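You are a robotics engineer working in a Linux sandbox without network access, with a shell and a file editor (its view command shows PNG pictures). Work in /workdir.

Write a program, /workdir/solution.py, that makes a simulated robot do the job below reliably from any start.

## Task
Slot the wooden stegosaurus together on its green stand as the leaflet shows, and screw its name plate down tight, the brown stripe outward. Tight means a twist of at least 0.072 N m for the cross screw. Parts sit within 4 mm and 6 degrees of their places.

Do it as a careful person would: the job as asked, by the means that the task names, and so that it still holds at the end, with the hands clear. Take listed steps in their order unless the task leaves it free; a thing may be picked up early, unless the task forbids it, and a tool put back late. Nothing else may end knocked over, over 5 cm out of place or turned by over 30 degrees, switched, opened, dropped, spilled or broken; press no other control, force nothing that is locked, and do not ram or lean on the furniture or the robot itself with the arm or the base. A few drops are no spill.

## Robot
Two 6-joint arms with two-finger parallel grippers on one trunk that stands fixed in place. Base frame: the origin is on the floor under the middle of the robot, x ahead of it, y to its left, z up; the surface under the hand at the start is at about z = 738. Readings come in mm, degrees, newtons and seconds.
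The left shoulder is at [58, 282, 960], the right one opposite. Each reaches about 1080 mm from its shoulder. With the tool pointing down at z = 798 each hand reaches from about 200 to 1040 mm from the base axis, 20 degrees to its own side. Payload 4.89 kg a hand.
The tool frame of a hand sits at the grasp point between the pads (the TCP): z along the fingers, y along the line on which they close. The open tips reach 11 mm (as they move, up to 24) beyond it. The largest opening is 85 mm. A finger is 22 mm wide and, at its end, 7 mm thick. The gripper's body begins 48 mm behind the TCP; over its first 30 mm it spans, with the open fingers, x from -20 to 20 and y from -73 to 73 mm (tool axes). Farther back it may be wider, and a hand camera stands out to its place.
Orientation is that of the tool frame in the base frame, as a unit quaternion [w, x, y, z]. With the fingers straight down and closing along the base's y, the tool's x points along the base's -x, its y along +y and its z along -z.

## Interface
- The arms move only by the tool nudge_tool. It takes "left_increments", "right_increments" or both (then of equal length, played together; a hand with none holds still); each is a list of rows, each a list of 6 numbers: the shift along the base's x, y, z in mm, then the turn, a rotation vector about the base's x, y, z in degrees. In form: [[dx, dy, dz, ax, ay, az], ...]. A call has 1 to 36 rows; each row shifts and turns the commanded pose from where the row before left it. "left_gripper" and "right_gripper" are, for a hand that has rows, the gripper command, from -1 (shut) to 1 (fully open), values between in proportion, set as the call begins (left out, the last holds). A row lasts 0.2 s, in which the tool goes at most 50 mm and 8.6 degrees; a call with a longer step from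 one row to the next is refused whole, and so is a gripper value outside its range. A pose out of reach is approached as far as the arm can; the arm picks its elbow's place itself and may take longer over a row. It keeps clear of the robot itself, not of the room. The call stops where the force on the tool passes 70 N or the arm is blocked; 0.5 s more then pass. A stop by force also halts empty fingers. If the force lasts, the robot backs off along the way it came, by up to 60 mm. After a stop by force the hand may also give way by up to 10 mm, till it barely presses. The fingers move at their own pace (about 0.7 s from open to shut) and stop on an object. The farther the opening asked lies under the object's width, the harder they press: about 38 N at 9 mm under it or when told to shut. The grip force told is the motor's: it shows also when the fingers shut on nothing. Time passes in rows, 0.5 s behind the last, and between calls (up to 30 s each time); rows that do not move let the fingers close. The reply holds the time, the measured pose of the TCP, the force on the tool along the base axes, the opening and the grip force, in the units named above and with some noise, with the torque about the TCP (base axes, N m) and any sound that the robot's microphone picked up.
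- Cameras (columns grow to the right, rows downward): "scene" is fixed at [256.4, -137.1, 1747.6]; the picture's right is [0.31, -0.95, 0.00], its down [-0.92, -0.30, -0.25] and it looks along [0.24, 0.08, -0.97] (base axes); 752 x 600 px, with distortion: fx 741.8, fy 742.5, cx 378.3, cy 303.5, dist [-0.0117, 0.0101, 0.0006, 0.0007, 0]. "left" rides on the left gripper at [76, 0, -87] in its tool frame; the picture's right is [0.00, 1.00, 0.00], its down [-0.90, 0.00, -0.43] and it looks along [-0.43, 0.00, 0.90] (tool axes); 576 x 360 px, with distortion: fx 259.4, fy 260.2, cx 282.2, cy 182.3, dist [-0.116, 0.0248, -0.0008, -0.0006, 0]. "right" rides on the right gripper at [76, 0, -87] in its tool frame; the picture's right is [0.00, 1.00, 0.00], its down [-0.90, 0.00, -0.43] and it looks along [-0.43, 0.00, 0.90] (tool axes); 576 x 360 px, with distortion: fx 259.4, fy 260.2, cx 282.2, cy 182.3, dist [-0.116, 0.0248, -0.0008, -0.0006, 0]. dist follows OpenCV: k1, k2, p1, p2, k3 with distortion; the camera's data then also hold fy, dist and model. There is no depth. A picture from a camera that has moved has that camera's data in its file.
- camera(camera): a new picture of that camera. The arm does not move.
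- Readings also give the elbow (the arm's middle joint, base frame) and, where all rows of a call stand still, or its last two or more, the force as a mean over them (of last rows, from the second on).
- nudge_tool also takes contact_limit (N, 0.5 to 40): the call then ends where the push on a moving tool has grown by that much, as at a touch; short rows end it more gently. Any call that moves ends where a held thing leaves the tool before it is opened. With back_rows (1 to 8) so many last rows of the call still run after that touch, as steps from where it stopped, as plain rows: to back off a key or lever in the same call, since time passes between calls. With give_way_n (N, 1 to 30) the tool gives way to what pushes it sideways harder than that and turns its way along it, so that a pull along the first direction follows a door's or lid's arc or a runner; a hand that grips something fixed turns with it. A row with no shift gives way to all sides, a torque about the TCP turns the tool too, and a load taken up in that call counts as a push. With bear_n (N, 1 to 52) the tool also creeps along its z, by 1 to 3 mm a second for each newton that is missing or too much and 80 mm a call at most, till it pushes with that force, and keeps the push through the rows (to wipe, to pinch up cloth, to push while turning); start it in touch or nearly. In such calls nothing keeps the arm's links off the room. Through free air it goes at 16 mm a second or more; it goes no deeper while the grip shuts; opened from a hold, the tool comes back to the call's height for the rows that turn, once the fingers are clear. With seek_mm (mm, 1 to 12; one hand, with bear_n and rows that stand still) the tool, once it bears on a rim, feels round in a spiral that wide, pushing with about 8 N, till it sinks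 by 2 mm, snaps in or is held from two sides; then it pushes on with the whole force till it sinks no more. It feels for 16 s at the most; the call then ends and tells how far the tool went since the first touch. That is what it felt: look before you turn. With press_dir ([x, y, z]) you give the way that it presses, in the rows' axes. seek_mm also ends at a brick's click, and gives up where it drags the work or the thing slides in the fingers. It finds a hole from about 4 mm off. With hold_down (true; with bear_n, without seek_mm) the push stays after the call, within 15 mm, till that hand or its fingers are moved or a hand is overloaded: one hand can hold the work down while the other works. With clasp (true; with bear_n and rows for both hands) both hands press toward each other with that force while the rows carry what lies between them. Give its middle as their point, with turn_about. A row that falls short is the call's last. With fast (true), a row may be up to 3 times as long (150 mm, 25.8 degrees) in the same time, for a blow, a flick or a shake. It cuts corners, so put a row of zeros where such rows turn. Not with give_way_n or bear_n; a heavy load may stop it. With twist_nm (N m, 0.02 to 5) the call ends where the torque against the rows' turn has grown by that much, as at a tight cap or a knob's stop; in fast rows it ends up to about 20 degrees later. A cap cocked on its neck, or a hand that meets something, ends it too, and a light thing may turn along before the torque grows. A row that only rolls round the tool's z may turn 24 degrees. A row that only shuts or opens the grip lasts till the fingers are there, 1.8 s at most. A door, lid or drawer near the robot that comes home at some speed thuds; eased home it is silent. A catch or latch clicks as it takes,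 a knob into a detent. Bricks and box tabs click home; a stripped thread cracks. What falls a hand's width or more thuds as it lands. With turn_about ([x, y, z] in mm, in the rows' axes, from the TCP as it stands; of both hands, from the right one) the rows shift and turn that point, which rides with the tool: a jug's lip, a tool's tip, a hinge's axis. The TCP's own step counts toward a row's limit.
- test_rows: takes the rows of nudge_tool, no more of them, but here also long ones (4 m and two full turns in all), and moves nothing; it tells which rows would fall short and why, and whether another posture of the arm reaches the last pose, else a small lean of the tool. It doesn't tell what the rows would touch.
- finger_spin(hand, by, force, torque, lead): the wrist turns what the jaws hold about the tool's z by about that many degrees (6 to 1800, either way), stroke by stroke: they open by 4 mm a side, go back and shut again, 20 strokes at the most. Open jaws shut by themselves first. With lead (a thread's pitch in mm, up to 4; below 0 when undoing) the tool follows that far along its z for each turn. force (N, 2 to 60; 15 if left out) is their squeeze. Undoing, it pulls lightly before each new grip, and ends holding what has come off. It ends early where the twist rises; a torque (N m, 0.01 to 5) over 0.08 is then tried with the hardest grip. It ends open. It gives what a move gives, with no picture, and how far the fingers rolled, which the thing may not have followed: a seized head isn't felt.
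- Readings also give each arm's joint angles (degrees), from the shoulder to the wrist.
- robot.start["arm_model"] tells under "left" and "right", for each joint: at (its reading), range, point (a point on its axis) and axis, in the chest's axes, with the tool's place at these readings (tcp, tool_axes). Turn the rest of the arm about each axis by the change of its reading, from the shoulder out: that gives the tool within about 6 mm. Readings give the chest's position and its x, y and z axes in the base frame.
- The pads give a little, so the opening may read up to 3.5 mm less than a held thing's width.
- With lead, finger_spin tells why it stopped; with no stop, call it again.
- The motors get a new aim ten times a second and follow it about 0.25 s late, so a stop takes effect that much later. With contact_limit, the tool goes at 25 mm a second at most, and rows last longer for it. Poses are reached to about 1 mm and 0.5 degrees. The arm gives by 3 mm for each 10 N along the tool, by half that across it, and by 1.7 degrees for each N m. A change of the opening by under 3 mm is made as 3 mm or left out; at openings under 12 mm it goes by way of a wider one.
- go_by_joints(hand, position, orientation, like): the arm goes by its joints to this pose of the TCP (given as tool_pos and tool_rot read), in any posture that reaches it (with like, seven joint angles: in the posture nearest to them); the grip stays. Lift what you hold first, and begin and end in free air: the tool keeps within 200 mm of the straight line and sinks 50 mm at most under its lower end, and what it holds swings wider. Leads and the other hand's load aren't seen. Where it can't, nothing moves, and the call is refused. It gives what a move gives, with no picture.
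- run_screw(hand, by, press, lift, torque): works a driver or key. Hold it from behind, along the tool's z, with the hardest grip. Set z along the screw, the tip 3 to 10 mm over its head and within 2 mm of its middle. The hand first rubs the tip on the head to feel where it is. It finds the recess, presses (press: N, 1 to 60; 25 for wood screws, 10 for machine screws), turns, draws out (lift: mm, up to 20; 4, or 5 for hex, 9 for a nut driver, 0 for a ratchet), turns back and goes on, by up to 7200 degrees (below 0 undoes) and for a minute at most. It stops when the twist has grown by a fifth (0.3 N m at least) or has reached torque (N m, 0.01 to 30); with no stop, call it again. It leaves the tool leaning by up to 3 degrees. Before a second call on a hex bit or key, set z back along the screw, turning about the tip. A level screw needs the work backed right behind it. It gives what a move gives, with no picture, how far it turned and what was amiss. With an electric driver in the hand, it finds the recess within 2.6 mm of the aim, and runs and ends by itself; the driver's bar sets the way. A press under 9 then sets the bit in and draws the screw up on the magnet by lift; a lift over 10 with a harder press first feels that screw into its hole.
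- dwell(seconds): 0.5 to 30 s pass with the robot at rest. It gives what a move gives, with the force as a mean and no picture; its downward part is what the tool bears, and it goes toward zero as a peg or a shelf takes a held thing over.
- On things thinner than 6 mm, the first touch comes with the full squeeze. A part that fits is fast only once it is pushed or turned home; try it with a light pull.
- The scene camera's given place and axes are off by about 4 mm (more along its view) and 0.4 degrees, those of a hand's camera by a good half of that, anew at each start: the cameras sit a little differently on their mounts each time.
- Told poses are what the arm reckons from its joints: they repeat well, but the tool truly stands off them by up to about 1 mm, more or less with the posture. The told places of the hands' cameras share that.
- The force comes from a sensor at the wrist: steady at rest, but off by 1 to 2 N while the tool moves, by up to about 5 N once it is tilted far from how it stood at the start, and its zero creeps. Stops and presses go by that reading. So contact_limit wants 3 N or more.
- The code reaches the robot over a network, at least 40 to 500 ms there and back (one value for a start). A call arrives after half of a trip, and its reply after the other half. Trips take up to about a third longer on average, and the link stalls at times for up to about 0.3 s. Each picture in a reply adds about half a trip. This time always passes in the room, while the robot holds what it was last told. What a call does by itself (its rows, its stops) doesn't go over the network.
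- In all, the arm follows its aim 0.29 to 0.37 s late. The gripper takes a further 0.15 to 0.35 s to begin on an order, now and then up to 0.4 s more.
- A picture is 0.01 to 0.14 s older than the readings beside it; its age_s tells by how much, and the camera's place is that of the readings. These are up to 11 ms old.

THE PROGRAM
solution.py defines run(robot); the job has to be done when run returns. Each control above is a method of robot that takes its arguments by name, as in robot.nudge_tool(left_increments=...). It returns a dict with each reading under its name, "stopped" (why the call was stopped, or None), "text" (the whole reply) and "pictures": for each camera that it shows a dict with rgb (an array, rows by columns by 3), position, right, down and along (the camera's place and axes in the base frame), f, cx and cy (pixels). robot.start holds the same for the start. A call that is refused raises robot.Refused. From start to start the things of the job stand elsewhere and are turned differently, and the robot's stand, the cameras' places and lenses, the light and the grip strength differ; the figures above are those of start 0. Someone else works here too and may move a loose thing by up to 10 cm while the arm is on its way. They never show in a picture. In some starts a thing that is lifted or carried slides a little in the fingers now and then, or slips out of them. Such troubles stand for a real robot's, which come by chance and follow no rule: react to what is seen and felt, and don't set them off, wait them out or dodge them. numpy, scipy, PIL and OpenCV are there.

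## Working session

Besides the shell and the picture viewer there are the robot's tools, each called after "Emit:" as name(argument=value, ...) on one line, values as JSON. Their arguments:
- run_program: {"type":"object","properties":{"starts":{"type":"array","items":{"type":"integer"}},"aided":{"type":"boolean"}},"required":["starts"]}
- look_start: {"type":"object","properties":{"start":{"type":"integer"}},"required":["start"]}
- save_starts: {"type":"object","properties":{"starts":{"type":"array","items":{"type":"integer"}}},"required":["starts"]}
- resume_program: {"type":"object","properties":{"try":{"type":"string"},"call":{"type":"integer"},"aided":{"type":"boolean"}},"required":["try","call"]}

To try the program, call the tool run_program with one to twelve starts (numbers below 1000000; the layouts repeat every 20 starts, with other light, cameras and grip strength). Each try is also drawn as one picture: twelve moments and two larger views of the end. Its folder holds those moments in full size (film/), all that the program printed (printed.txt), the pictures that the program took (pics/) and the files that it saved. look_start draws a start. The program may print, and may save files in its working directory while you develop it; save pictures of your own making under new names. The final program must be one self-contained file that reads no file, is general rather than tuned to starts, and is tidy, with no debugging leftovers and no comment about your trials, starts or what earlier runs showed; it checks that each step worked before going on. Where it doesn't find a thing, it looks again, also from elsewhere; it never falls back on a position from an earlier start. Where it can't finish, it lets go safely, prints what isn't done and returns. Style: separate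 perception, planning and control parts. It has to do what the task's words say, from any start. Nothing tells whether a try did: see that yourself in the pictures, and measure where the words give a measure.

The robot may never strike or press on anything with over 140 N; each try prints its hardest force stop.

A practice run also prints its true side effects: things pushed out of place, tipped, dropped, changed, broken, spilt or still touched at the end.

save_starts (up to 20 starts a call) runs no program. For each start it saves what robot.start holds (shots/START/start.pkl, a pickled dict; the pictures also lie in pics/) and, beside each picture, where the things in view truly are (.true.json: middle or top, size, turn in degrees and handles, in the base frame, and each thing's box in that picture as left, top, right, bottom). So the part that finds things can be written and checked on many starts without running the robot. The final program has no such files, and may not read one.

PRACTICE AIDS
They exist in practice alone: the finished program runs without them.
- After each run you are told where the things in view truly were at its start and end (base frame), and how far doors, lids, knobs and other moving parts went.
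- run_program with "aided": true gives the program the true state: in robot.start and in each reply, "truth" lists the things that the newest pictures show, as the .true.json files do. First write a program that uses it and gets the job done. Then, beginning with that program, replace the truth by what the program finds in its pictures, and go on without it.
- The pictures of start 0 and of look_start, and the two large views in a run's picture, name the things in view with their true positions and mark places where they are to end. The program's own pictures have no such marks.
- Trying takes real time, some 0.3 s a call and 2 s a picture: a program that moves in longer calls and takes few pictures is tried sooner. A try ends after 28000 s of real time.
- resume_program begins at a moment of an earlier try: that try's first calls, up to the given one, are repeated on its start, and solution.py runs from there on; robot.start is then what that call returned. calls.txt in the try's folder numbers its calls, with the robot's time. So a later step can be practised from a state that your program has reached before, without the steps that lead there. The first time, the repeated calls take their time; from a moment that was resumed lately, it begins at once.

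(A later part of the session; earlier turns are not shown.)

View /workdir/w/sc0.png

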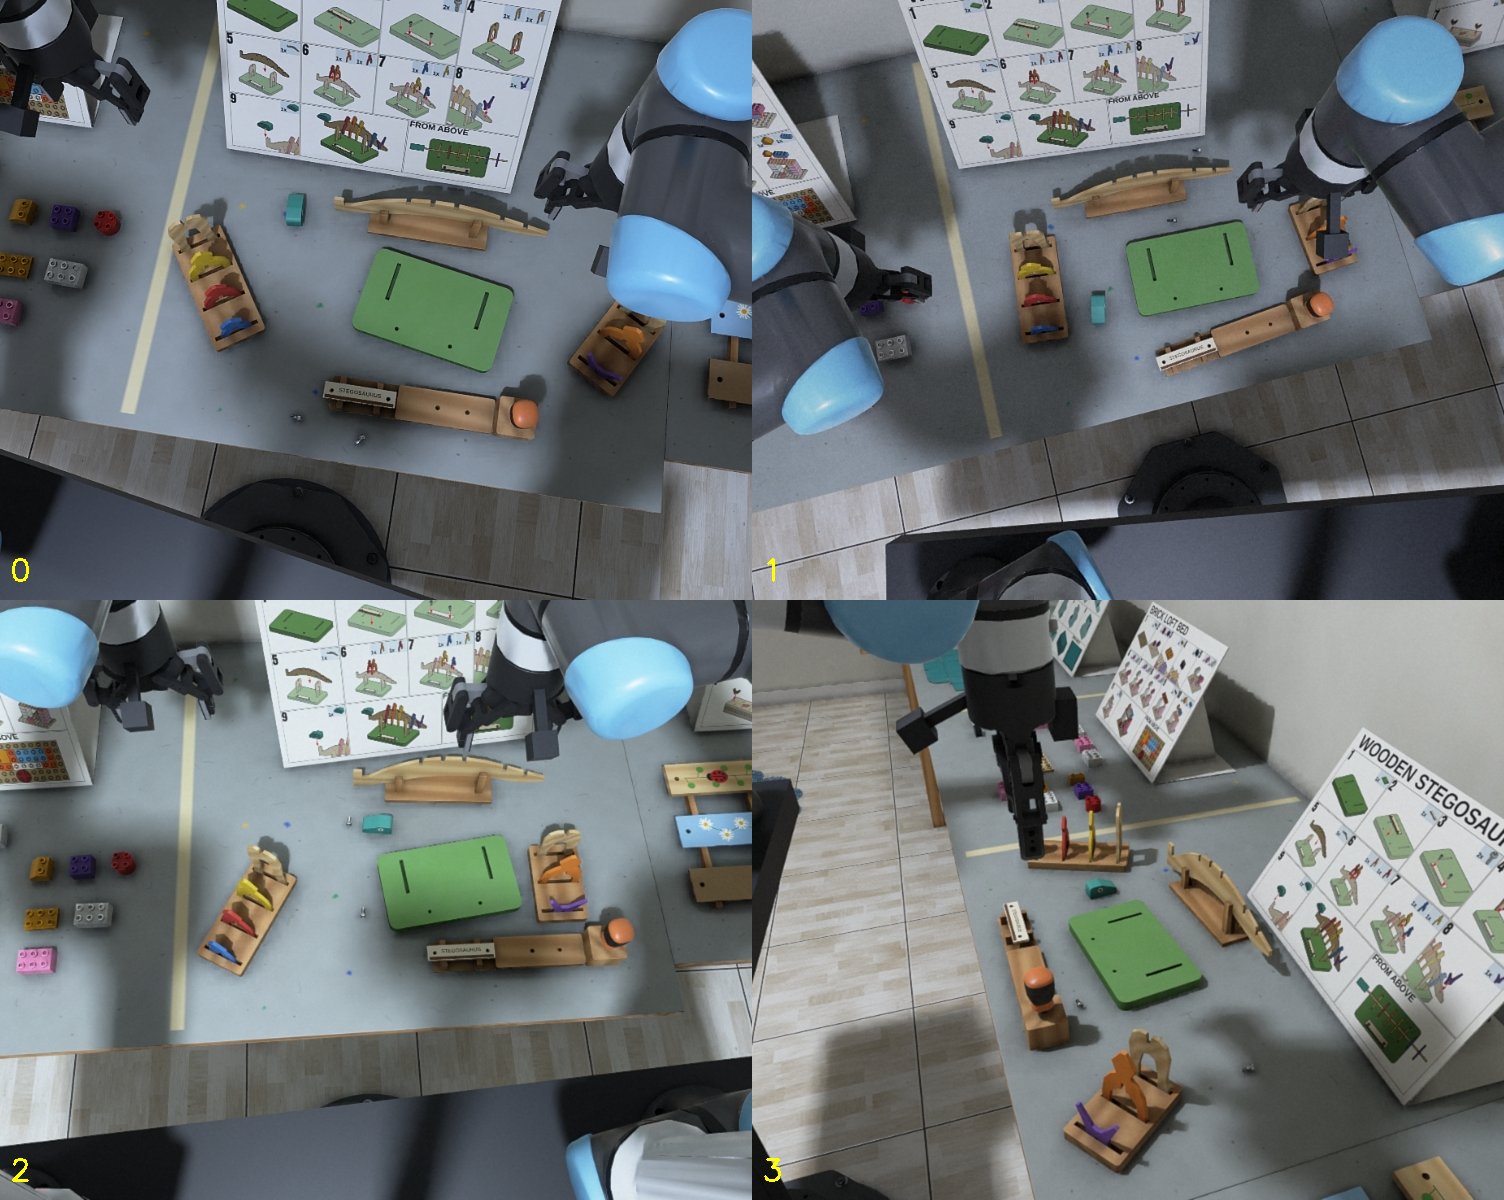

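View /workdir/w/sc1.png

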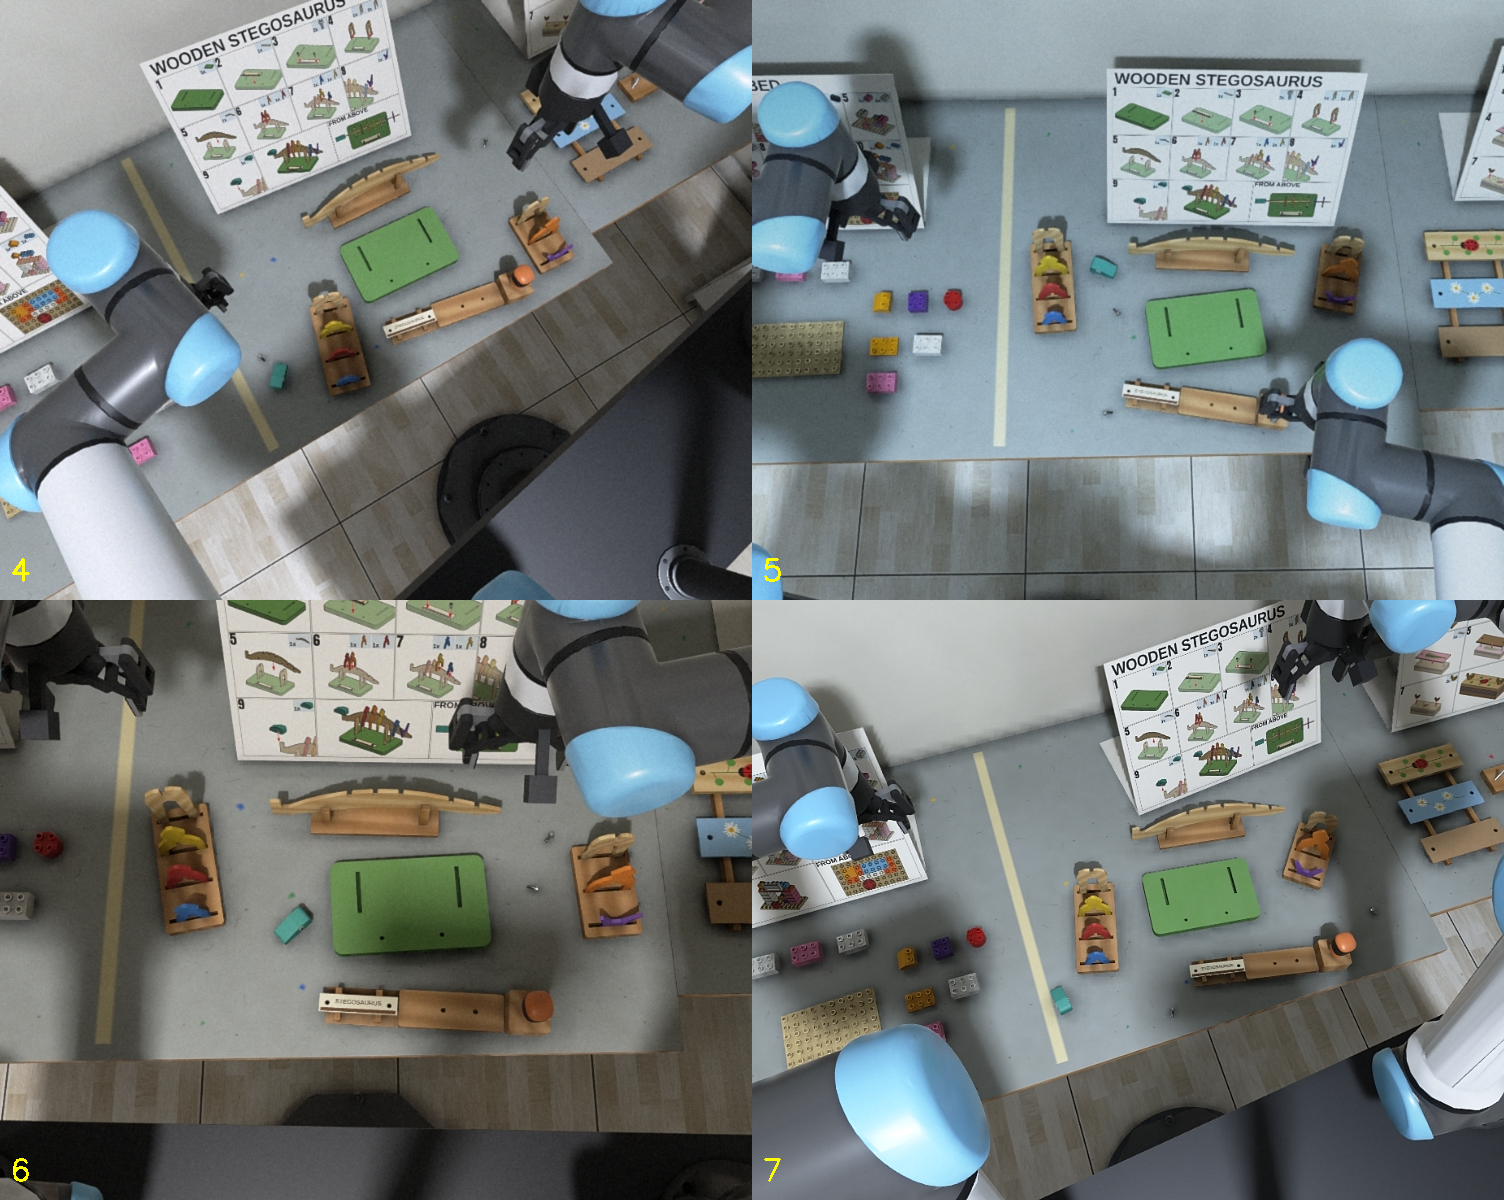

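View /workdir/w/sc2.png

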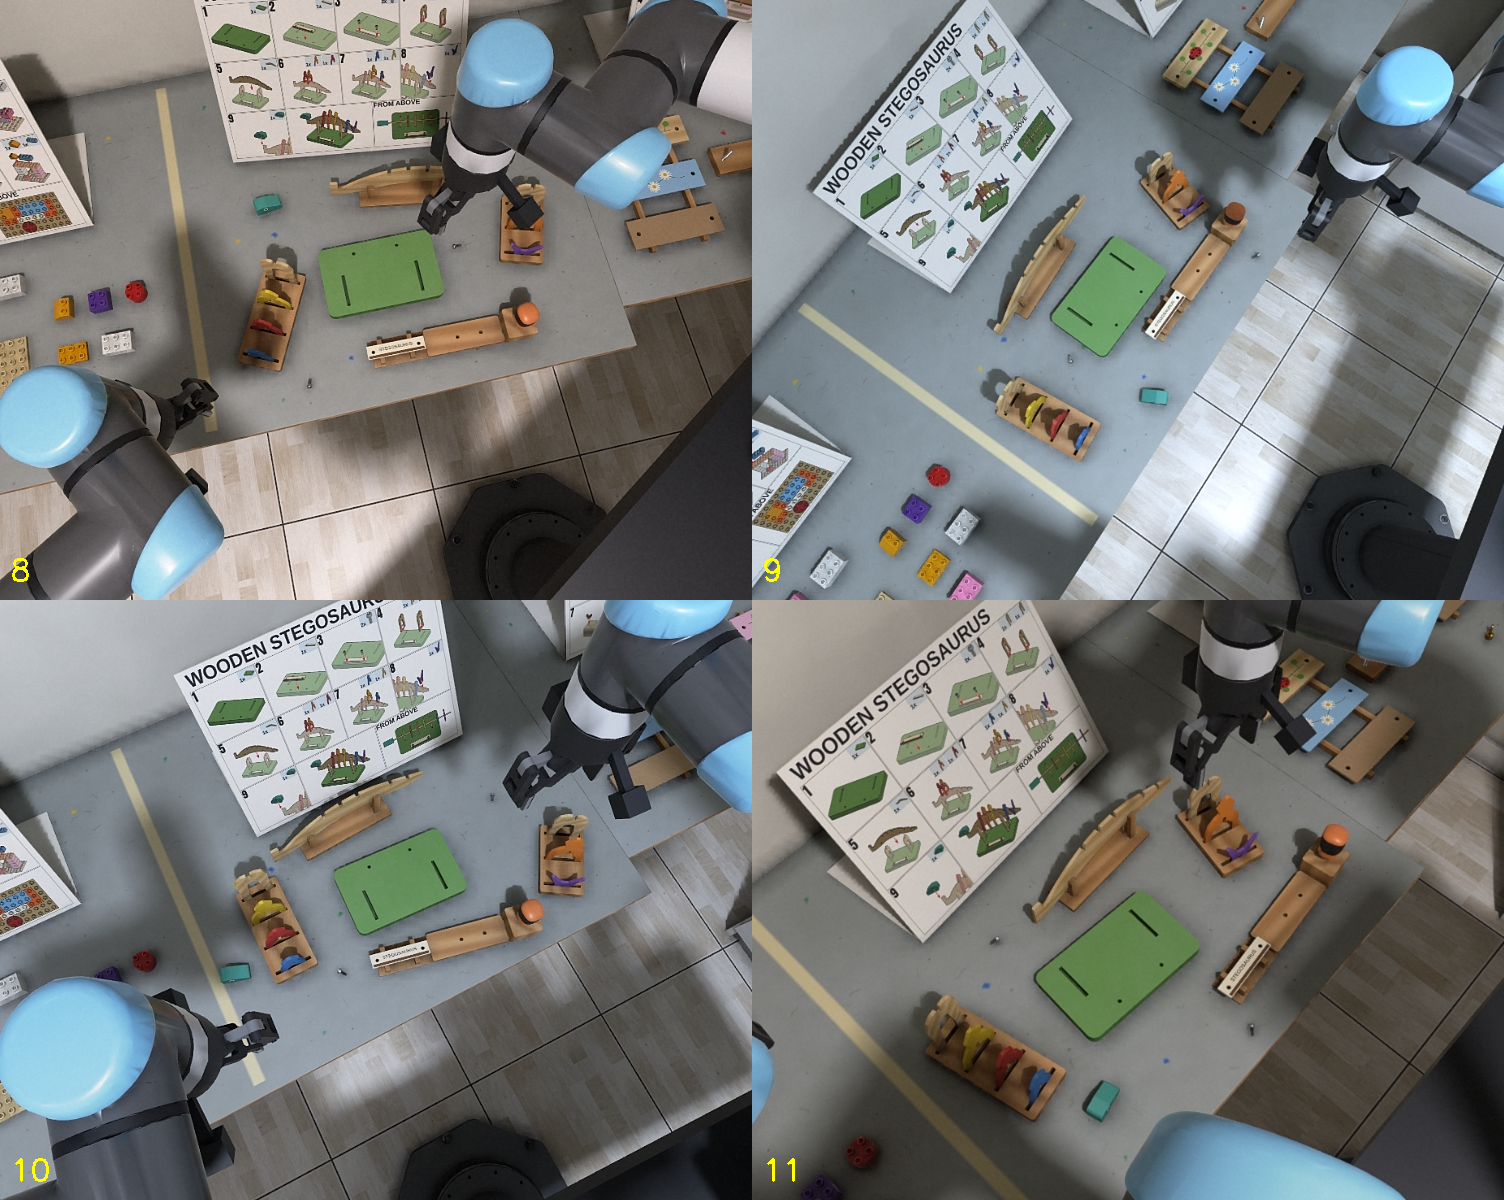

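View /workdir/w/sc3.png

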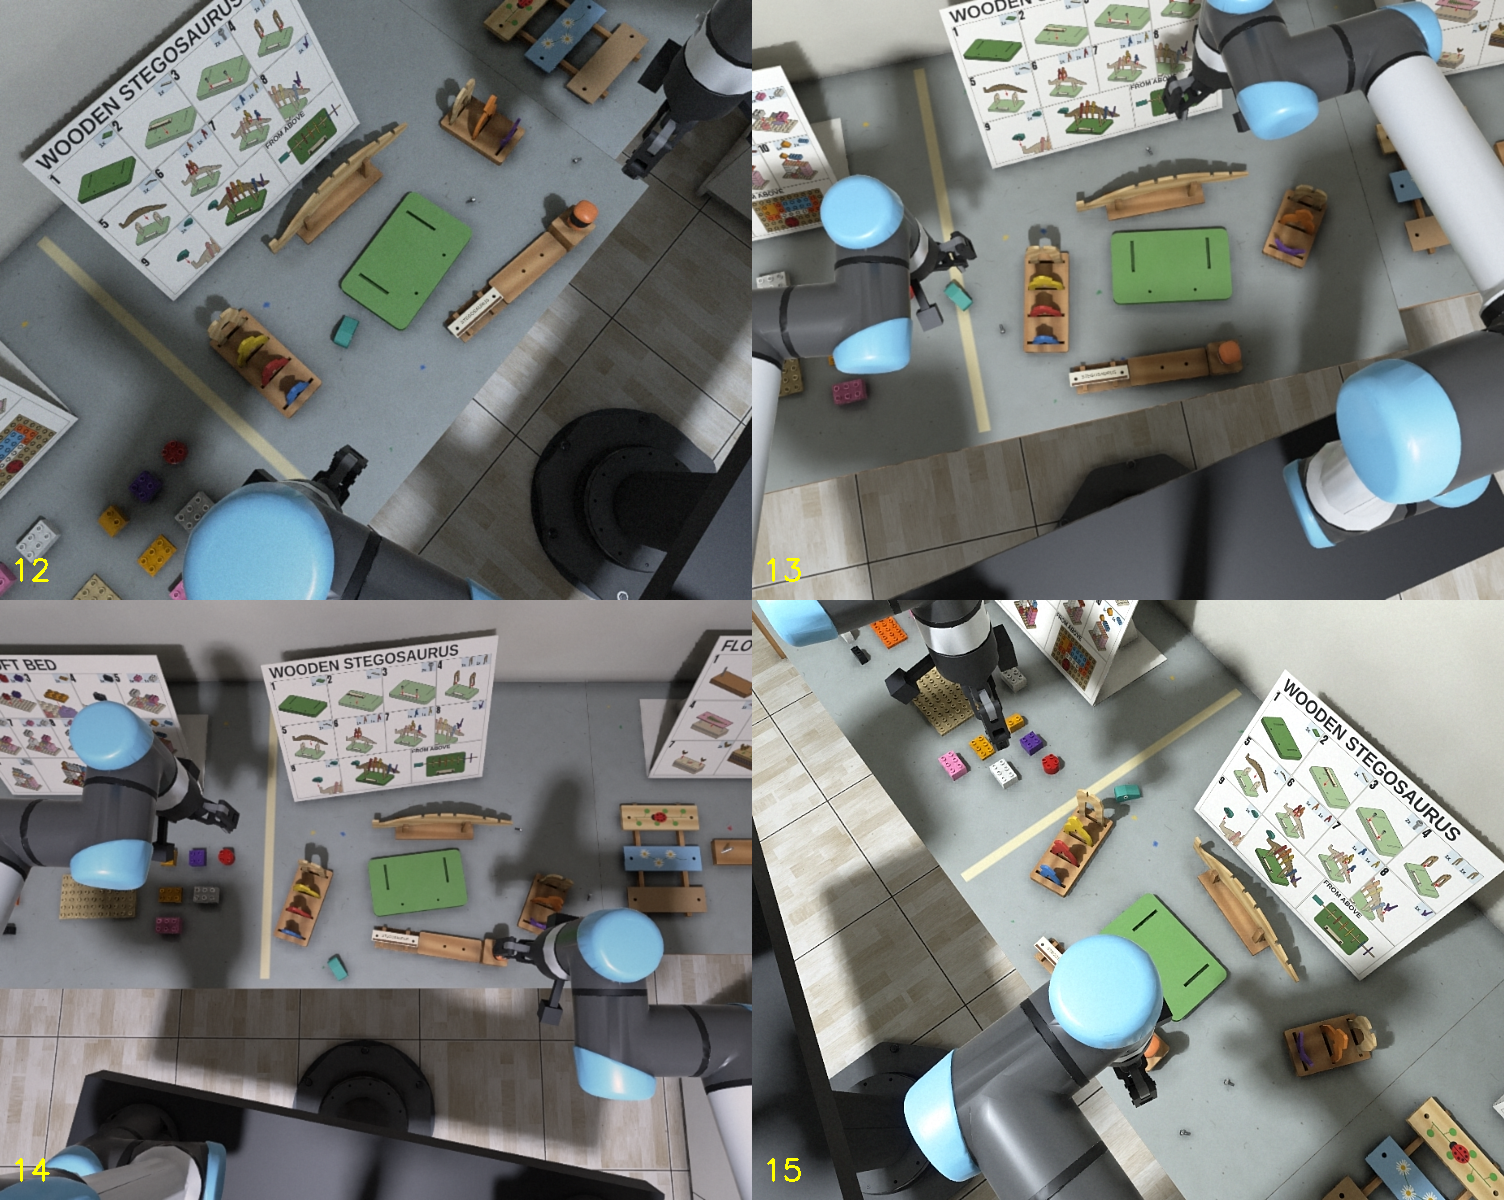

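View /workdir/w/sc4.png

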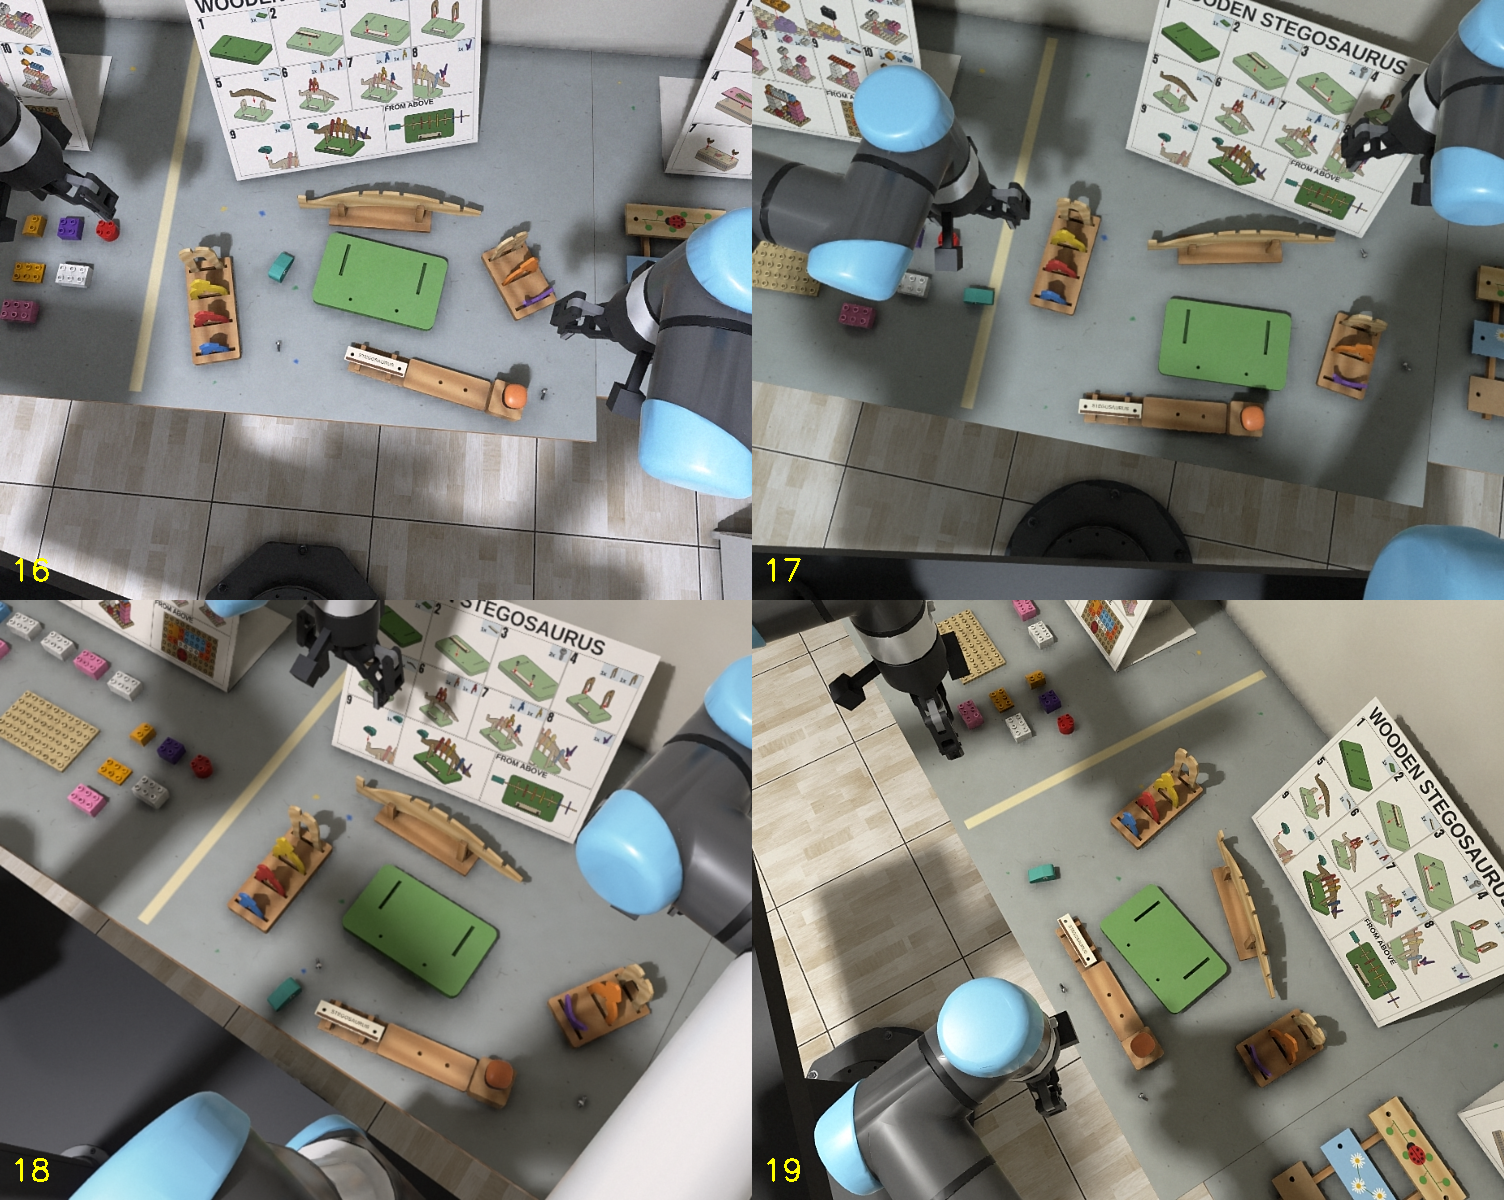

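```bash
cd /workdir; cat > w/tr.py <<'E'
import json,pickle,numpy as np
def truth(s):
    T={}
    for c in ('scene','left','right'):
        for t in json.load(open(f'/workdir/shots/{s}/pics/000_{c}.true.json'))['things']:
            T[(t['name'],tuple(t['centre']))]=t
    return list(T.values())
E
python3 -c "
import sys;sys.path.insert(0,'w')
from tr import *
names={}
for s in range(20):
    T=truth(s)
    o=[]
    for n,sh in [('dinosaur stand','st'),('red rib','red'),('orange rib','or'),('dinosaur backbone','bb'),('dinosaur head','hd'),('name plate','pl'),('cross screw','sc'),('stubby screwdriver','drv'),('stegosaurus leaflet','lf')]:
        for t in T:
            if t['name']==n: o.append('%s %d,%d,%d'%(sh,t['centre'][0],t['centre'][1],t['yaw'])+(' t%d'%t['tilt'] if sh in('drv','hd') else ''))
    for t in T: names.setdefault(t['name'],set()).add(tuple(t['size']))
    print(s,int(T[0]['foot_top_z'][0]),' | '.join(o))
print(names)
"
```

```text
0 738 st 522,-134,-91 | red 444,144,43 | or 551,-387,-22 | bb 643,-105,-81 | hd 603,96,-165 t0 | pl 378,-76,-81 | sc 322,-94,-156 | sc 325,-3,136 | drv 410,-277,95 t83
1 747 st 545,63,-83 | red 507,312,4 | or 586,-157,14 | bb 680,134,-84 | hd 489,221,-4 t0 | pl 406,87,-75 | sc 631,89,32 | sc 750,36,136
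2 736 st 470,-174,-86 | red 432,141,-33 | or 451,-338,-4 | bb 634,-197,-98 | hd 579,-79,-101 t0 | pl 356,-174,-94 | sc 593,-36,-62 | sc 439,-41,-60
3 731 st 674,-40,-80 | red 632,238,-20 | or 594,-301,39 | bb 816,15,-81 | hd 667,120,-170 t0 | pl 523,52,-88 | sc 581,-119,151 | sc 749,-278,171 | drv 530,-152,88 t83
4 731 st 611,-16,-103 | red 523,192,-25 | or 462,-246,-13 | bb 738,-56,-101 | hd 570,299,131 t0 | pl 492,60,-109 | sc 617,304,-177 | sc 687,-309,76 | drv 424,-132,67 t83
5 747 st 734,-125,-70 | red 731,149,17 | or 878,-342,0 | bb 871,-108,-80 | hd 807,75,82 t0 | pl 595,-55,-86 | sc 733,35,103 | sc 553,10,-123 | drv 608,-258,90 t83
6 741 st 439,-73,-86 | red 460,212,12 | or 463,-327,6 | bb 560,-40,-90 | hd 408,76,-47 t0 | pl 308,-10,-92 | sc 467,-234,23 | sc 537,-257,137 | lf 737,-47,-90
7 733 st 526,-180,-102 | red 523,29,-19 | or 522,-409,-44 | bb 650,-254,-103 | hd 443,127,-175 t0 | pl 386,-144,-106 | sc 375,-463,-158 | sc 349,-42,-153
8 741 st 693,-99,59 | red 748,107,-56 | or 580,-335,-48 | bb 766,-251,-130 | hd 926,-43,67 t0 | pl 579,-26,-122 | sc 639,-233,-167 | sc 637,115,-98 | drv 471,-198,54 t83
9 747 st 879,-117,-97 | red 839,126,0 | or 870,-351,-23 | bb 1012,-105,-91 | hd 721,4,-158 t0 | pl 773,-132,-96 | sc 681,-318,107 | sc 884,17,11 | drv 750,-335,80 t83
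10 741 st 696,-62,90 | red 683,158,2 | or 615,-329,-30 | bb 833,-30,-84 | hd 664,247,77 t0 | pl 580,-7,-99 | sc 595,89,165 | sc 771,-280,152 | drv 546,-208,77 t83
11 741 st 545,57,-92 | red 536,258,14 | or 586,-195,-13 | bb 681,-52,-85 | hd 427,202,106 t0 | pl 418,-53,-83 | sc 693,152,131 | sc 356,1,-169
12 740 st 720,34,-88 | red 768,297,-5 | or 759,-226,1 | bb 873,8,-97 | hd 724,183,105 t0 | pl 585,41,-101 | sc 700,-110,58 | sc 602,-278,-165 | drv 545,-159,75 t83
13 744 st 490,-222,-109 | red 490,4,-22 | or 472,-445,-45 | bb 612,-256,-101 | hd 575,129,24 t0 | pl 362,-40,-104 | sc 499,81,-1 | sc 698,-269,-118
14 737 st 663,-4,-72 | red 549,228,-8 | or 665,-276,-11 | bb 793,-32,-79 | hd 452,126,43 t0 | pl 535,21,-88 | sc 703,-371,-178 | sc 825,-200,33 | drv 544,-182,89 t83
15 744 st 738,-29,-74 | red 660,205,34 | or 912,-275,-11 | bb 896,-21,-84 | hd 819,280,168 t0 | pl 576,35,-70 | sc 743,-260,7 | sc 646,-297,-33 | drv 645,-156,106 t83
16 744 st 730,23,-86 | red 579,251,27 | or 807,-189,44 | bb 846,46,-76 | hd 702,183,172 t0 | pl 601,-13,-88 | sc 578,142,-160 | sc 637,-276,-127 | drv 606,-217,88 t83
17 736 st 495,-214,-96 | red 600,52,-13 | or 484,-412,-17 | bb 655,-235,-87 | hd 556,182,89 t0 | pl 387,-38,-92 | sc 471,-503,-136 | sc 656,-441,-36 | lf 843,-274,-110
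18 745 st 442,-148,-90 | red 371,70,0 | or 488,-419,-32 | bb 581,-86,-91 | hd 252,-47,-14 t0 | pl 271,-147,-79 | sc 318,-57,99 | sc 364,-463,-57 | lf 760,-43,-81
19 735 st 774,-10,-73 | red 848,229,21 | or 881,-232,8 | bb 920,-13,-98 | hd 629,192,-12 t0 | pl 644,53,-81 | sc 593,-9,154 | sc 650,-221,-106 | drv 675,-148,95 t83
{'dinosaur stand': {(200.0, 122.0, 16.0)}, 'short leg frame': {(5.0, 54.0, 84.0)}, 'tall leg frame': {(5.0, 54.0, 101.0)}, 'red rib': {(5.0, 52.0, 78.0)}, 'orange rib': {(5.0, 58.0, 98.0)}, 'yellow rib': {(5.0, 58.0, 89.0)}, 'blue rib': {(5.0, 44.0, 64.0)}, 'tail spike piece': {(5.0, 54.0, 48.0)}, 'dinosaur backbone': {(297.0, 5.0, 80.0)}, 'dinosaur head': {(46.0, 22.0, 23.0)}, 'name plate': {(96.0, 22.0, 4.0)}, 'cross screw': {(9.0, 9.0, 16.0)}, 'red round brick': {(32.0, 32.0, 23.0)}, 'stubby screwdriver': {(95.0, 36.0, 33.0)}, 'purple two-by-two brick': {(32.0, 32.0, 23.0)}, 'white two-by-three brick': {(48.0, 32.0, 23.0)}, 'backbone rest': {(170.0, 50.0, 61.0)}, 'slotted stand': {(74.0, 168.0, 14.0), (74.0, 122.0, 14.0)}, 'fittings stand': {(272.0, 49.0, 36.0)}, 'stegosaurus leaflet': {(420.0, 193.0, 265.0)}, 'yellow two-by-two sloped brick': {(32.0, 32.0, 23.0)}}
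```

Emit:
look_start(start=3)

```text
t: 0.0
left_tool_pos: [554.8, 317.1, 1046.0]
left_tool_rot: [0.001, 0.0, 1.0, 0.0]
left_contact_force: [0.0, 0.0, 0.0]
left_torque: [0.0, 0.0, 0.0]
left_width: 85.2
left_gripper_force: 0.1
left_joint angles: [-3.6, 0.9, 0.0, 103.4, 104.4, 90.0, -3.7]
left_elbow: [67.0, 413.0, 1385.0]
right_tool_pos: [530.3, -181.8, 1041.2]
right_tool_rot: [0.0, -0.001, 1.0, 0.001]
right_contact_force: [0.0, 0.0, 0.0]
right_torque: [0.0, 0.0, 0.0]
right_width: 85.2
right_gripper_force: 0.0
right_joint angles: [12.1, 4.2, 0.0, 100.7, 104.9, 89.9, 12.0]
right_elbow: [89.0, -406.9, 1383.9]
chest position: [0.1, -0.1, 960.2]
chest axes: [[1.0, 0.0, 0.0], [0.0, 1.0, 0.0], [0.0, 0.0, 1.0]]
pictures: runs/002_start3/pics/000_scene.png, runs/002_start3/pics/000_right.png, runs/002_start3/pics/000_left.png
```

View /workdir/runs/002_start3/pics/000_scene.png

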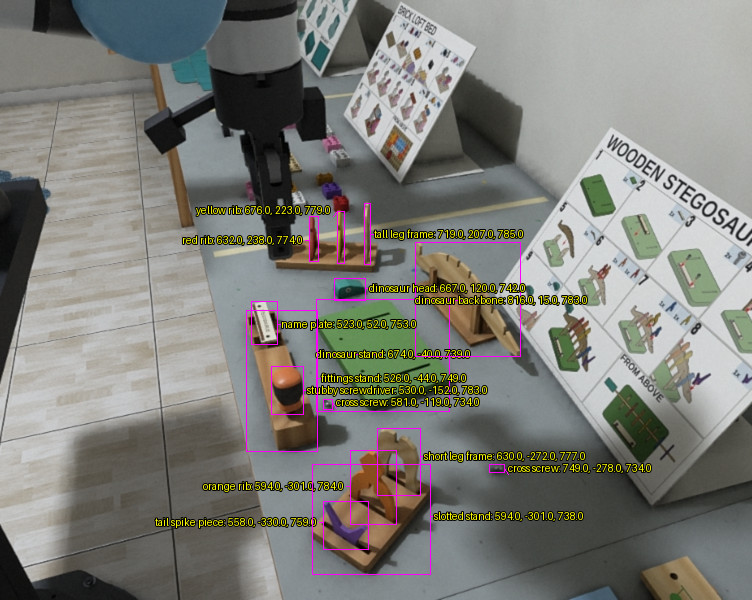

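```bash
cd /workdir; cat > w/base.py <<'E'
import numpy as np, cv2, pickle
from scipy.spatial.transform import Rotation as Rot
def qmat(q): return Rot.from_quat([q[1],q[2],q[3],q[0]]).as_matrix()
def Rz(d): return Rot.from_euler('z',d,degrees=True).as_matrix()
def Ry(d): return Rot.from_euler('y',d,degrees=True).as_matrix()
def Rx(d): return Rot.from_euler('x',d,degrees=True).as_matrix()
DOWN=np.array([[-1.,0,0],[0,1,0],[0,0,-1]])
def ori(yaw,pitch=0): return Rz(yaw)@Ry(-pitch)@DOWN
CAM=np.array([76.,0,-87]); AL=np.array([-.43,0,.903])
class Arm:
    def __init__(s,robot,h):
        s.r=robot; s.h=h; s.upd(robot.start)
    def upd(s,d):
        s.d=d; s.p=np.array(d[s.h+'_tool_pos'],float); s.R=qmat(d[s.h+'_tool_rot']); return d
    def move(s,p=None,R=None,grip=None,step=40,rs=8,still=0,**k):
        p=s.p if p is None else np.array(p,float); R=s.R if R is None else R
        dp=p-s.p; rv=Rot.from_matrix(R@s.R.T).as_rotvec(degrees=True)
        n=int(max(1,np.ceil(np.linalg.norm(dp)/step),np.ceil(np.linalg.norm(rv)/rs)))
        rows=[list(map(float,np.r_[dp,rv]/n))]*n+[[0.]*6]*still
        while rows:
            a={s.h+'_increments':rows[:36]}; rows=rows[36:]
            if grip is not None: a[s.h+'_gripper']=float(grip/42.5-1)
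            d=s.upd(s.r.nudge_tool(**a,**k))
            if d['stopped']: break
        print(s.h,'t',d['t'],'want',p.round(1),'err',(s.p-p).round(2),Rot.from_matrix(s.R@R.T).as_rotvec(degrees=True).round(2),'F',d[s.h+'_contact_force'],'w',d[s.h+'_width'],d['stopped'] or '')
        return d
    def look(s,tgt,yaw,pitch,dist):
        R=ori(yaw,pitch); p=np.array(tgt)-R@(CAM+AL*dist)
        s.move(p,R,still=1)
        return s.r.camera(camera=s.h)
E
cat w/base.py > solution.py; cat >> solution.py <<'E'
def run(robot):
    L=Arm(robot,'left');R=Arm(robot,'right')
    print(robot.start['truth'])
    d=L.move(L.p+[-100,150,50]); print({k:v for k,v in d.items() if k not in('pictures','truth')},list(d['pictures']))
    R.move([400,-150,1050])
    for z,x in((935,770),(865,720),(795,672)):
        for y in (-200,-100,0,110)[::1 if z!=865 else -1]:
            d=R.look([x,y,z],0,22 if z>800 else 5,175 if z>800 else 205)
    print({k:v for k,v in d.items() if k not in('pictures','truth')},list(d['pictures']))
    R.move([450,-40,1000],ori(0))
    R.look([560,-40,795],0,15,230)
    R.look([439,-73,757],0,-25,200)
    R.look([308,-10,763],0,0,160)
    R.look([308,-110,770],0,0,160)
    R.move(R.p+[0,0,100])
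    R.look([303,-210,800],0,10,220)
    R.move(R.p+[0,0,100])
    R.look([467,-234,744],0,0,160)
    R.move(R.p+[0,0,150])
E
```

```text
(no output)
```

Emit:
run_program(starts=[6], aided=true)

```text
start 6: the program ran to its end; ended at 54 s after 42 calls; force stops 0; side effects: none; picture: runs/003_start6/film.png
truly, at the start (base frame, mm): dinosaur stand middle [439.0, -73.0, 749.0], turned -86.0 degrees; short leg frame middle [509.0, -323.0, 787.0], turned 6.0 degrees; tall leg frame middle [550.0, 232.0, 795.0], turned 12.0 degrees; red rib middle [460.0, 212.0, 784.0], turned 12.0 degrees; orange rib middle [463.0, -327.0, 794.0], turned 6.0 degrees; yellow rib middle [505.0, 222.0, 789.0], turned 12.0 degrees; blue rib middle [416.0, 202.0, 777.0], turned 12.0 degrees; tail spike piece middle [418.0, -332.0, 769.0], turned 6.0 degrees; dinosaur backbone middle [560.0, -40.0, 793.0], turned -90.0 degrees; dinosaur head middle [408.0, 76.0, 752.0], turned -47.0 degrees; name plate middle [308.0, -10.0, 763.0], turned -92.0 degrees; cross screw middle [467.0, -234.0, 744.0], turned 23.0 degrees; cross screw middle [537.0, -257.0, 744.0], turned 137.0 degrees; backbone rest middle [560.0, -26.0, 771.0], turned -90.0 degrees; slotted stand middle [483.0, 217.0, 748.0], turned -78.0 degrees; stegosaurus leaflet middle [737.0, -47.0, 873.0], turned -90.0 degrees
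truly, at the end (base frame, mm): dinosaur stand middle [439.0, -73.0, 749.0], turned -86.0 degrees; short leg frame middle [509.0, -323.0, 787.0], turned 6.0 degrees; tall leg frame middle [550.0, 232.0, 795.0], turned 12.0 degrees; red rib middle [460.0, 212.0, 784.0], turned 12.0 degrees; orange rib middle [463.0, -327.0, 794.0], turned 6.0 degrees; yellow rib middle [505.0, 222.0, 789.0], turned 12.0 degrees; blue rib middle [416.0, 202.0, 777.0], turned 12.0 degrees; tail spike piece middle [418.0, -332.0, 769.0], turned 6.0 degrees; dinosaur backbone middle [560.0, -40.0, 793.0], turned -90.0 degrees; dinosaur head middle [408.0, 76.0, 752.0], turned -47.0 degrees; name plate middle [308.0, -10.0, 763.0], turned -92.0 degrees; cross screw middle [467.0, -234.0, 744.0], turned 23.0 degrees; cross screw middle [537.0, -257.0, 744.0], turned 137.0 degrees; slotted stand middle [463.0, -327.0, 748.0], turned -84.0 degrees; stubby screwdriver middle [300.0, -214.0, 793.0], turned 84.0 degrees; fittings stand middle [304.0, -106.0, 759.0], turned -92.0 degrees
 0.  ] F [0.6, 0.1, -0.5] w 85.1 
right t 6.5 want [ 744.1 -200.  1001.1] err [ 0.01 -0.5   0.17] [0.11 0.44 0.02] F [-0.7, 0.9, 1.1] w 85.1 
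right t 8.7 want [ 744.1 -100.  1001.1] err [-0.69  0.4  -0.23] [-0.11 -0.15 -0.02] F [-0.8, 0.1, 0.3] w 85.1 
right t 10.9 want [ 744.1    0.  1001.1] err [ 0.21  0.4  -0.13] [-0.11 -0.15 -0.02] F [-0.6, 0.3, 0.5] w 85.1 
right t 13.2 want [ 744.1  110.  1001.1] err [0.01 0.1  0.27] [-0.11 -0.15 -0.02] F [-0.5, 0.4, 0.7] w 85.1 
right t 15.3 want [694.1 110.  931.1] err [-0.29 -0.4   0.07] [ 0.47  0.32 -0.03] F [-0.2, 1.1, 0.9] w 85.1 
right t 17.6 want [694.1   0.  931.1] err [0.41 0.5  0.07] [-0.25 -0.37  0.07] F [-0.4, 0.8, 0.9] w 85.1 
right t 19.8 want [ 694.1 -100.   931.1] err [-0.19  0.3   0.07] [-0.13  0.1   0.09] F [-0.3, 0.9, 0.6] w 85.1 
right t 22.1 want [ 694.1 -200.   931.1] err [ 0.11 -0.9   0.37] [-0.04  0.1   0.22] F [-0.4, 1.2, 0.6] w 85.1 
right t 24.2 want [ 651.3 -200.   891.7] err [ 0.06  0.4  -0.18] [ 0.01  0.19 -0.34] F [-0.4, -0.2, 0.5] w 85.1 
right t 26.4 want [ 651.3 -100.   891.7] err [-0.44  0.1  -0.18] [-0.12 -0.16  0.22] F [-0.7, 0.0, 0.1] w 85.1 
right t 28.7 want [651.3   0.  891.7] err [-0.04 -0.3  -0.18] [ 0.25 -0.16 -0.45] F [-0.8, -0.3, 0.4] w 85.1 
right t 30.9 want [651.3 110.  891.7] err [0.16 0.3  0.22] [-0.12  0.41  0.11] F [-0.4, 0.0, 0.2] w 85.1 
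{'stopped': None, 'text': 'taken', 'taken': ''} ['right']
right t 33.7 want [ 450.  -40. 1000.] err [ 0.2 -0.4  0.3] [ 0.46 -0.34  0.23] F [-0.5, 0.3, 0.1] w 85.1 
right t 35.4 want [506.6 -40.  905.7] err [-0.44 -0.3  -0.15] [-0.44  0.07 -0.17] F [-0.8, 0.5, 1.1] w 85.1 
right t 38.0 want [469.5 -73.  846.1] err [0.11 0.8  0.34] [ 0.11  0.07 -0.02] F [0.6, -0.9, -0.8] w 85.1 
right t 40.6 want [315.2 -10.  820.5] err [ 0.2  -0.4  -0.28] [ 0.   -0.11 -0.11] F [0.1, 0.0, -0.3] w 85.1 
right t 42.9 want [ 315.2 -110.   827.5] err [ 0.3   0.2  -0.38] [ 0.11 -0.11  0.  ] F [-0.4, 0.6, -0.1] w 85.1 
right t 44.9 want [ 315.5 -109.8  927.1] err [-0.8 -0.5  0.1] [-0.11  0.   -0.  ] F [0.1, 0.0, -0.3] w 85.1 
right t 46.6 want [ 265.3 -210.   906.7] err [ 0.71  0.7  -0.53] [0.1  0.36 0.12] F [-0.1, 0.2, 0.5] w 85.1 
right t 48.8 want [ 266.  -209.3 1006.2] err [-1.1 -0.2  0.8] [ 0.   -0.11 -0.  ] F [-0.4, 0.5, -0.2] w 85.1 
right t 51.5 want [ 474.2 -234.   801.5] err [ 0.7  -0.8  -0.68] [0.   0.11 0.  ] F [-0.4, 0.0, 0.5] w 85.1 
right t 53.6 want [ 474.9 -234.8  950.8] err [0.  0.2 0.9] [ 0.   -0.23  0.  ] F [-0.3, 0.3, -0.3] w 85.1
```

```bash
cd /workdir; ls runs/003_start6 runs/003_start6/pics | head -70; sed -n 2,4p runs/003_start6/printed.txt | cut -c1-1800; head -8 runs/003_start6/calls.txt | cut -c1-200
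```

```text
runs/003_start6:
calls.txt
film
film.png
pics
printed.txt
solution.py

runs/003_start6/pics:
000_left.json
000_left.png
000_right.json
000_right.png
000_scene.json
000_scene.png
005_right.json
005_right.png
007_right.json
007_right.png
009_right.json
009_right.png
012_right.json
012_right.png
014_right.json
014_right.png
016_right.json
016_right.png
019_right.json
019_right.png
021_right.json
021_right.png
023_right.json
023_right.png
026_right.json
026_right.png
028_right.json
028_right.png
030_right.json
030_right.png
034_right.json
034_right.png
036_right.json
036_right.png
039_right.json
039_right.png
041_right.json
041_right.png
045_right.json
045_right.png
048_right.json
048_right.png
left t 1.8 want [ 473.2  412.  1058.1] err [-0.6  0.3 -0.1] [-0.23 -0.23  0.  ] F [0.1, -0.1, 0.2] w 85.1 
{'stopped': None, 'text': "t: 1.8\nleft_tool_pos: [472.6, 412.3, 1058.0]\nleft_tool_rot: [0.002, 0.0, 1.0, -0.002]\nleft_contact_force: [0.1, -0.1, 0.2]\nleft_torque: [0.03, 0.01, -0.01]\nleft_width: 85.1\nleft_gripper_force: 0.0\nleft_joint angles: [-18.0, -13.0, 0.0, 113.9, 101.0, 89.8, -18.0]\nleft_elbow: [-28.9, 384.0, 1374.0]\nright_tool_pos: [533.6, -172.1, 983.6]\nright_tool_rot: [0.0, 0.001, 1.0, 0.0]\nright_contact_force: [0.2, 0.1, 0.5]\nright_torque: [-0.02, 0.05, 0.0]\nright_width: 85.1\nright_gripper_force: 0.0\nright_joint angles: [13.1, 7.8, 0.0, 105.6, 113.3, 90.0, 13.1]\nright_elbow: [114.0, -399.8, 1380.9]\nleft joints allow a turn about the tool's z of: [150.0, -190.0]\nchest position: [-0.2, -0.0, 959.9]\nchest axes: [[1.0, 0.0001, 0.0], [-0.0001, 1.0, 0.0], [0.0, 0.0, 1.0]]", 't': 1.8, 'left_tool_pos': [472.6, 412.3, 1058.0], 'left_tool_rot': [0.002, 0.0, 1.0, -0.002], 'left_contact_force': [0.1, -0.1, 0.2], 'left_torque': [0.03, 0.01, -0.01], 'left_width':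 85.1, 'left_gripper_force': 0.0, 'left_joint angles': [-18.0, -13.0, 0.0, 113.9, 101.0, 89.8, -18.0], 'left_elbow': [-28.9, 384.0, 1374.0], 'right_tool_pos': [533.6, -172.1, 983.6], 'right_tool_rot': [0.0, 0.001, 1.0, 0.0], 'right_contact_force': [0.2, 0.1, 0.5], 'right_torque': [-0.02, 0.05, 0.0], 'right_width': 85.1, 'right_gripper_force': 0.0, 'right_joint angles': [13.1, 7.8, 0.0, 105.6, 113.3, 90.0, 13.1], 'right_elbow': [114.0, -399.8, 1380.9], "left joints allow a turn about the tool's z of": [150.0, -190.0], 'chest position': [-0.2, -0.0, 959.9], 'chest axes': [[1.0, 0.0001, 0.0], [-0.0001, 1.0, 0.0], [0.0, 0.0, 1.0]]} []
right t 3.5 want [ 400. -150. 1050.] err [ 0.4 -0.2 -0.2] [-0.   -0.23  0.  ] F [0.6, 0.1, -0.5] w 85.1 
1 1.8 s nudge_tool
2 3.5 s nudge_tool
3 6.5 s nudge_tool
4 6.8 s camera
5 8.7 s nudge_tool
6 9.0 s camera
7 10.9 s nudge_tool
8 11.2 s camera
```

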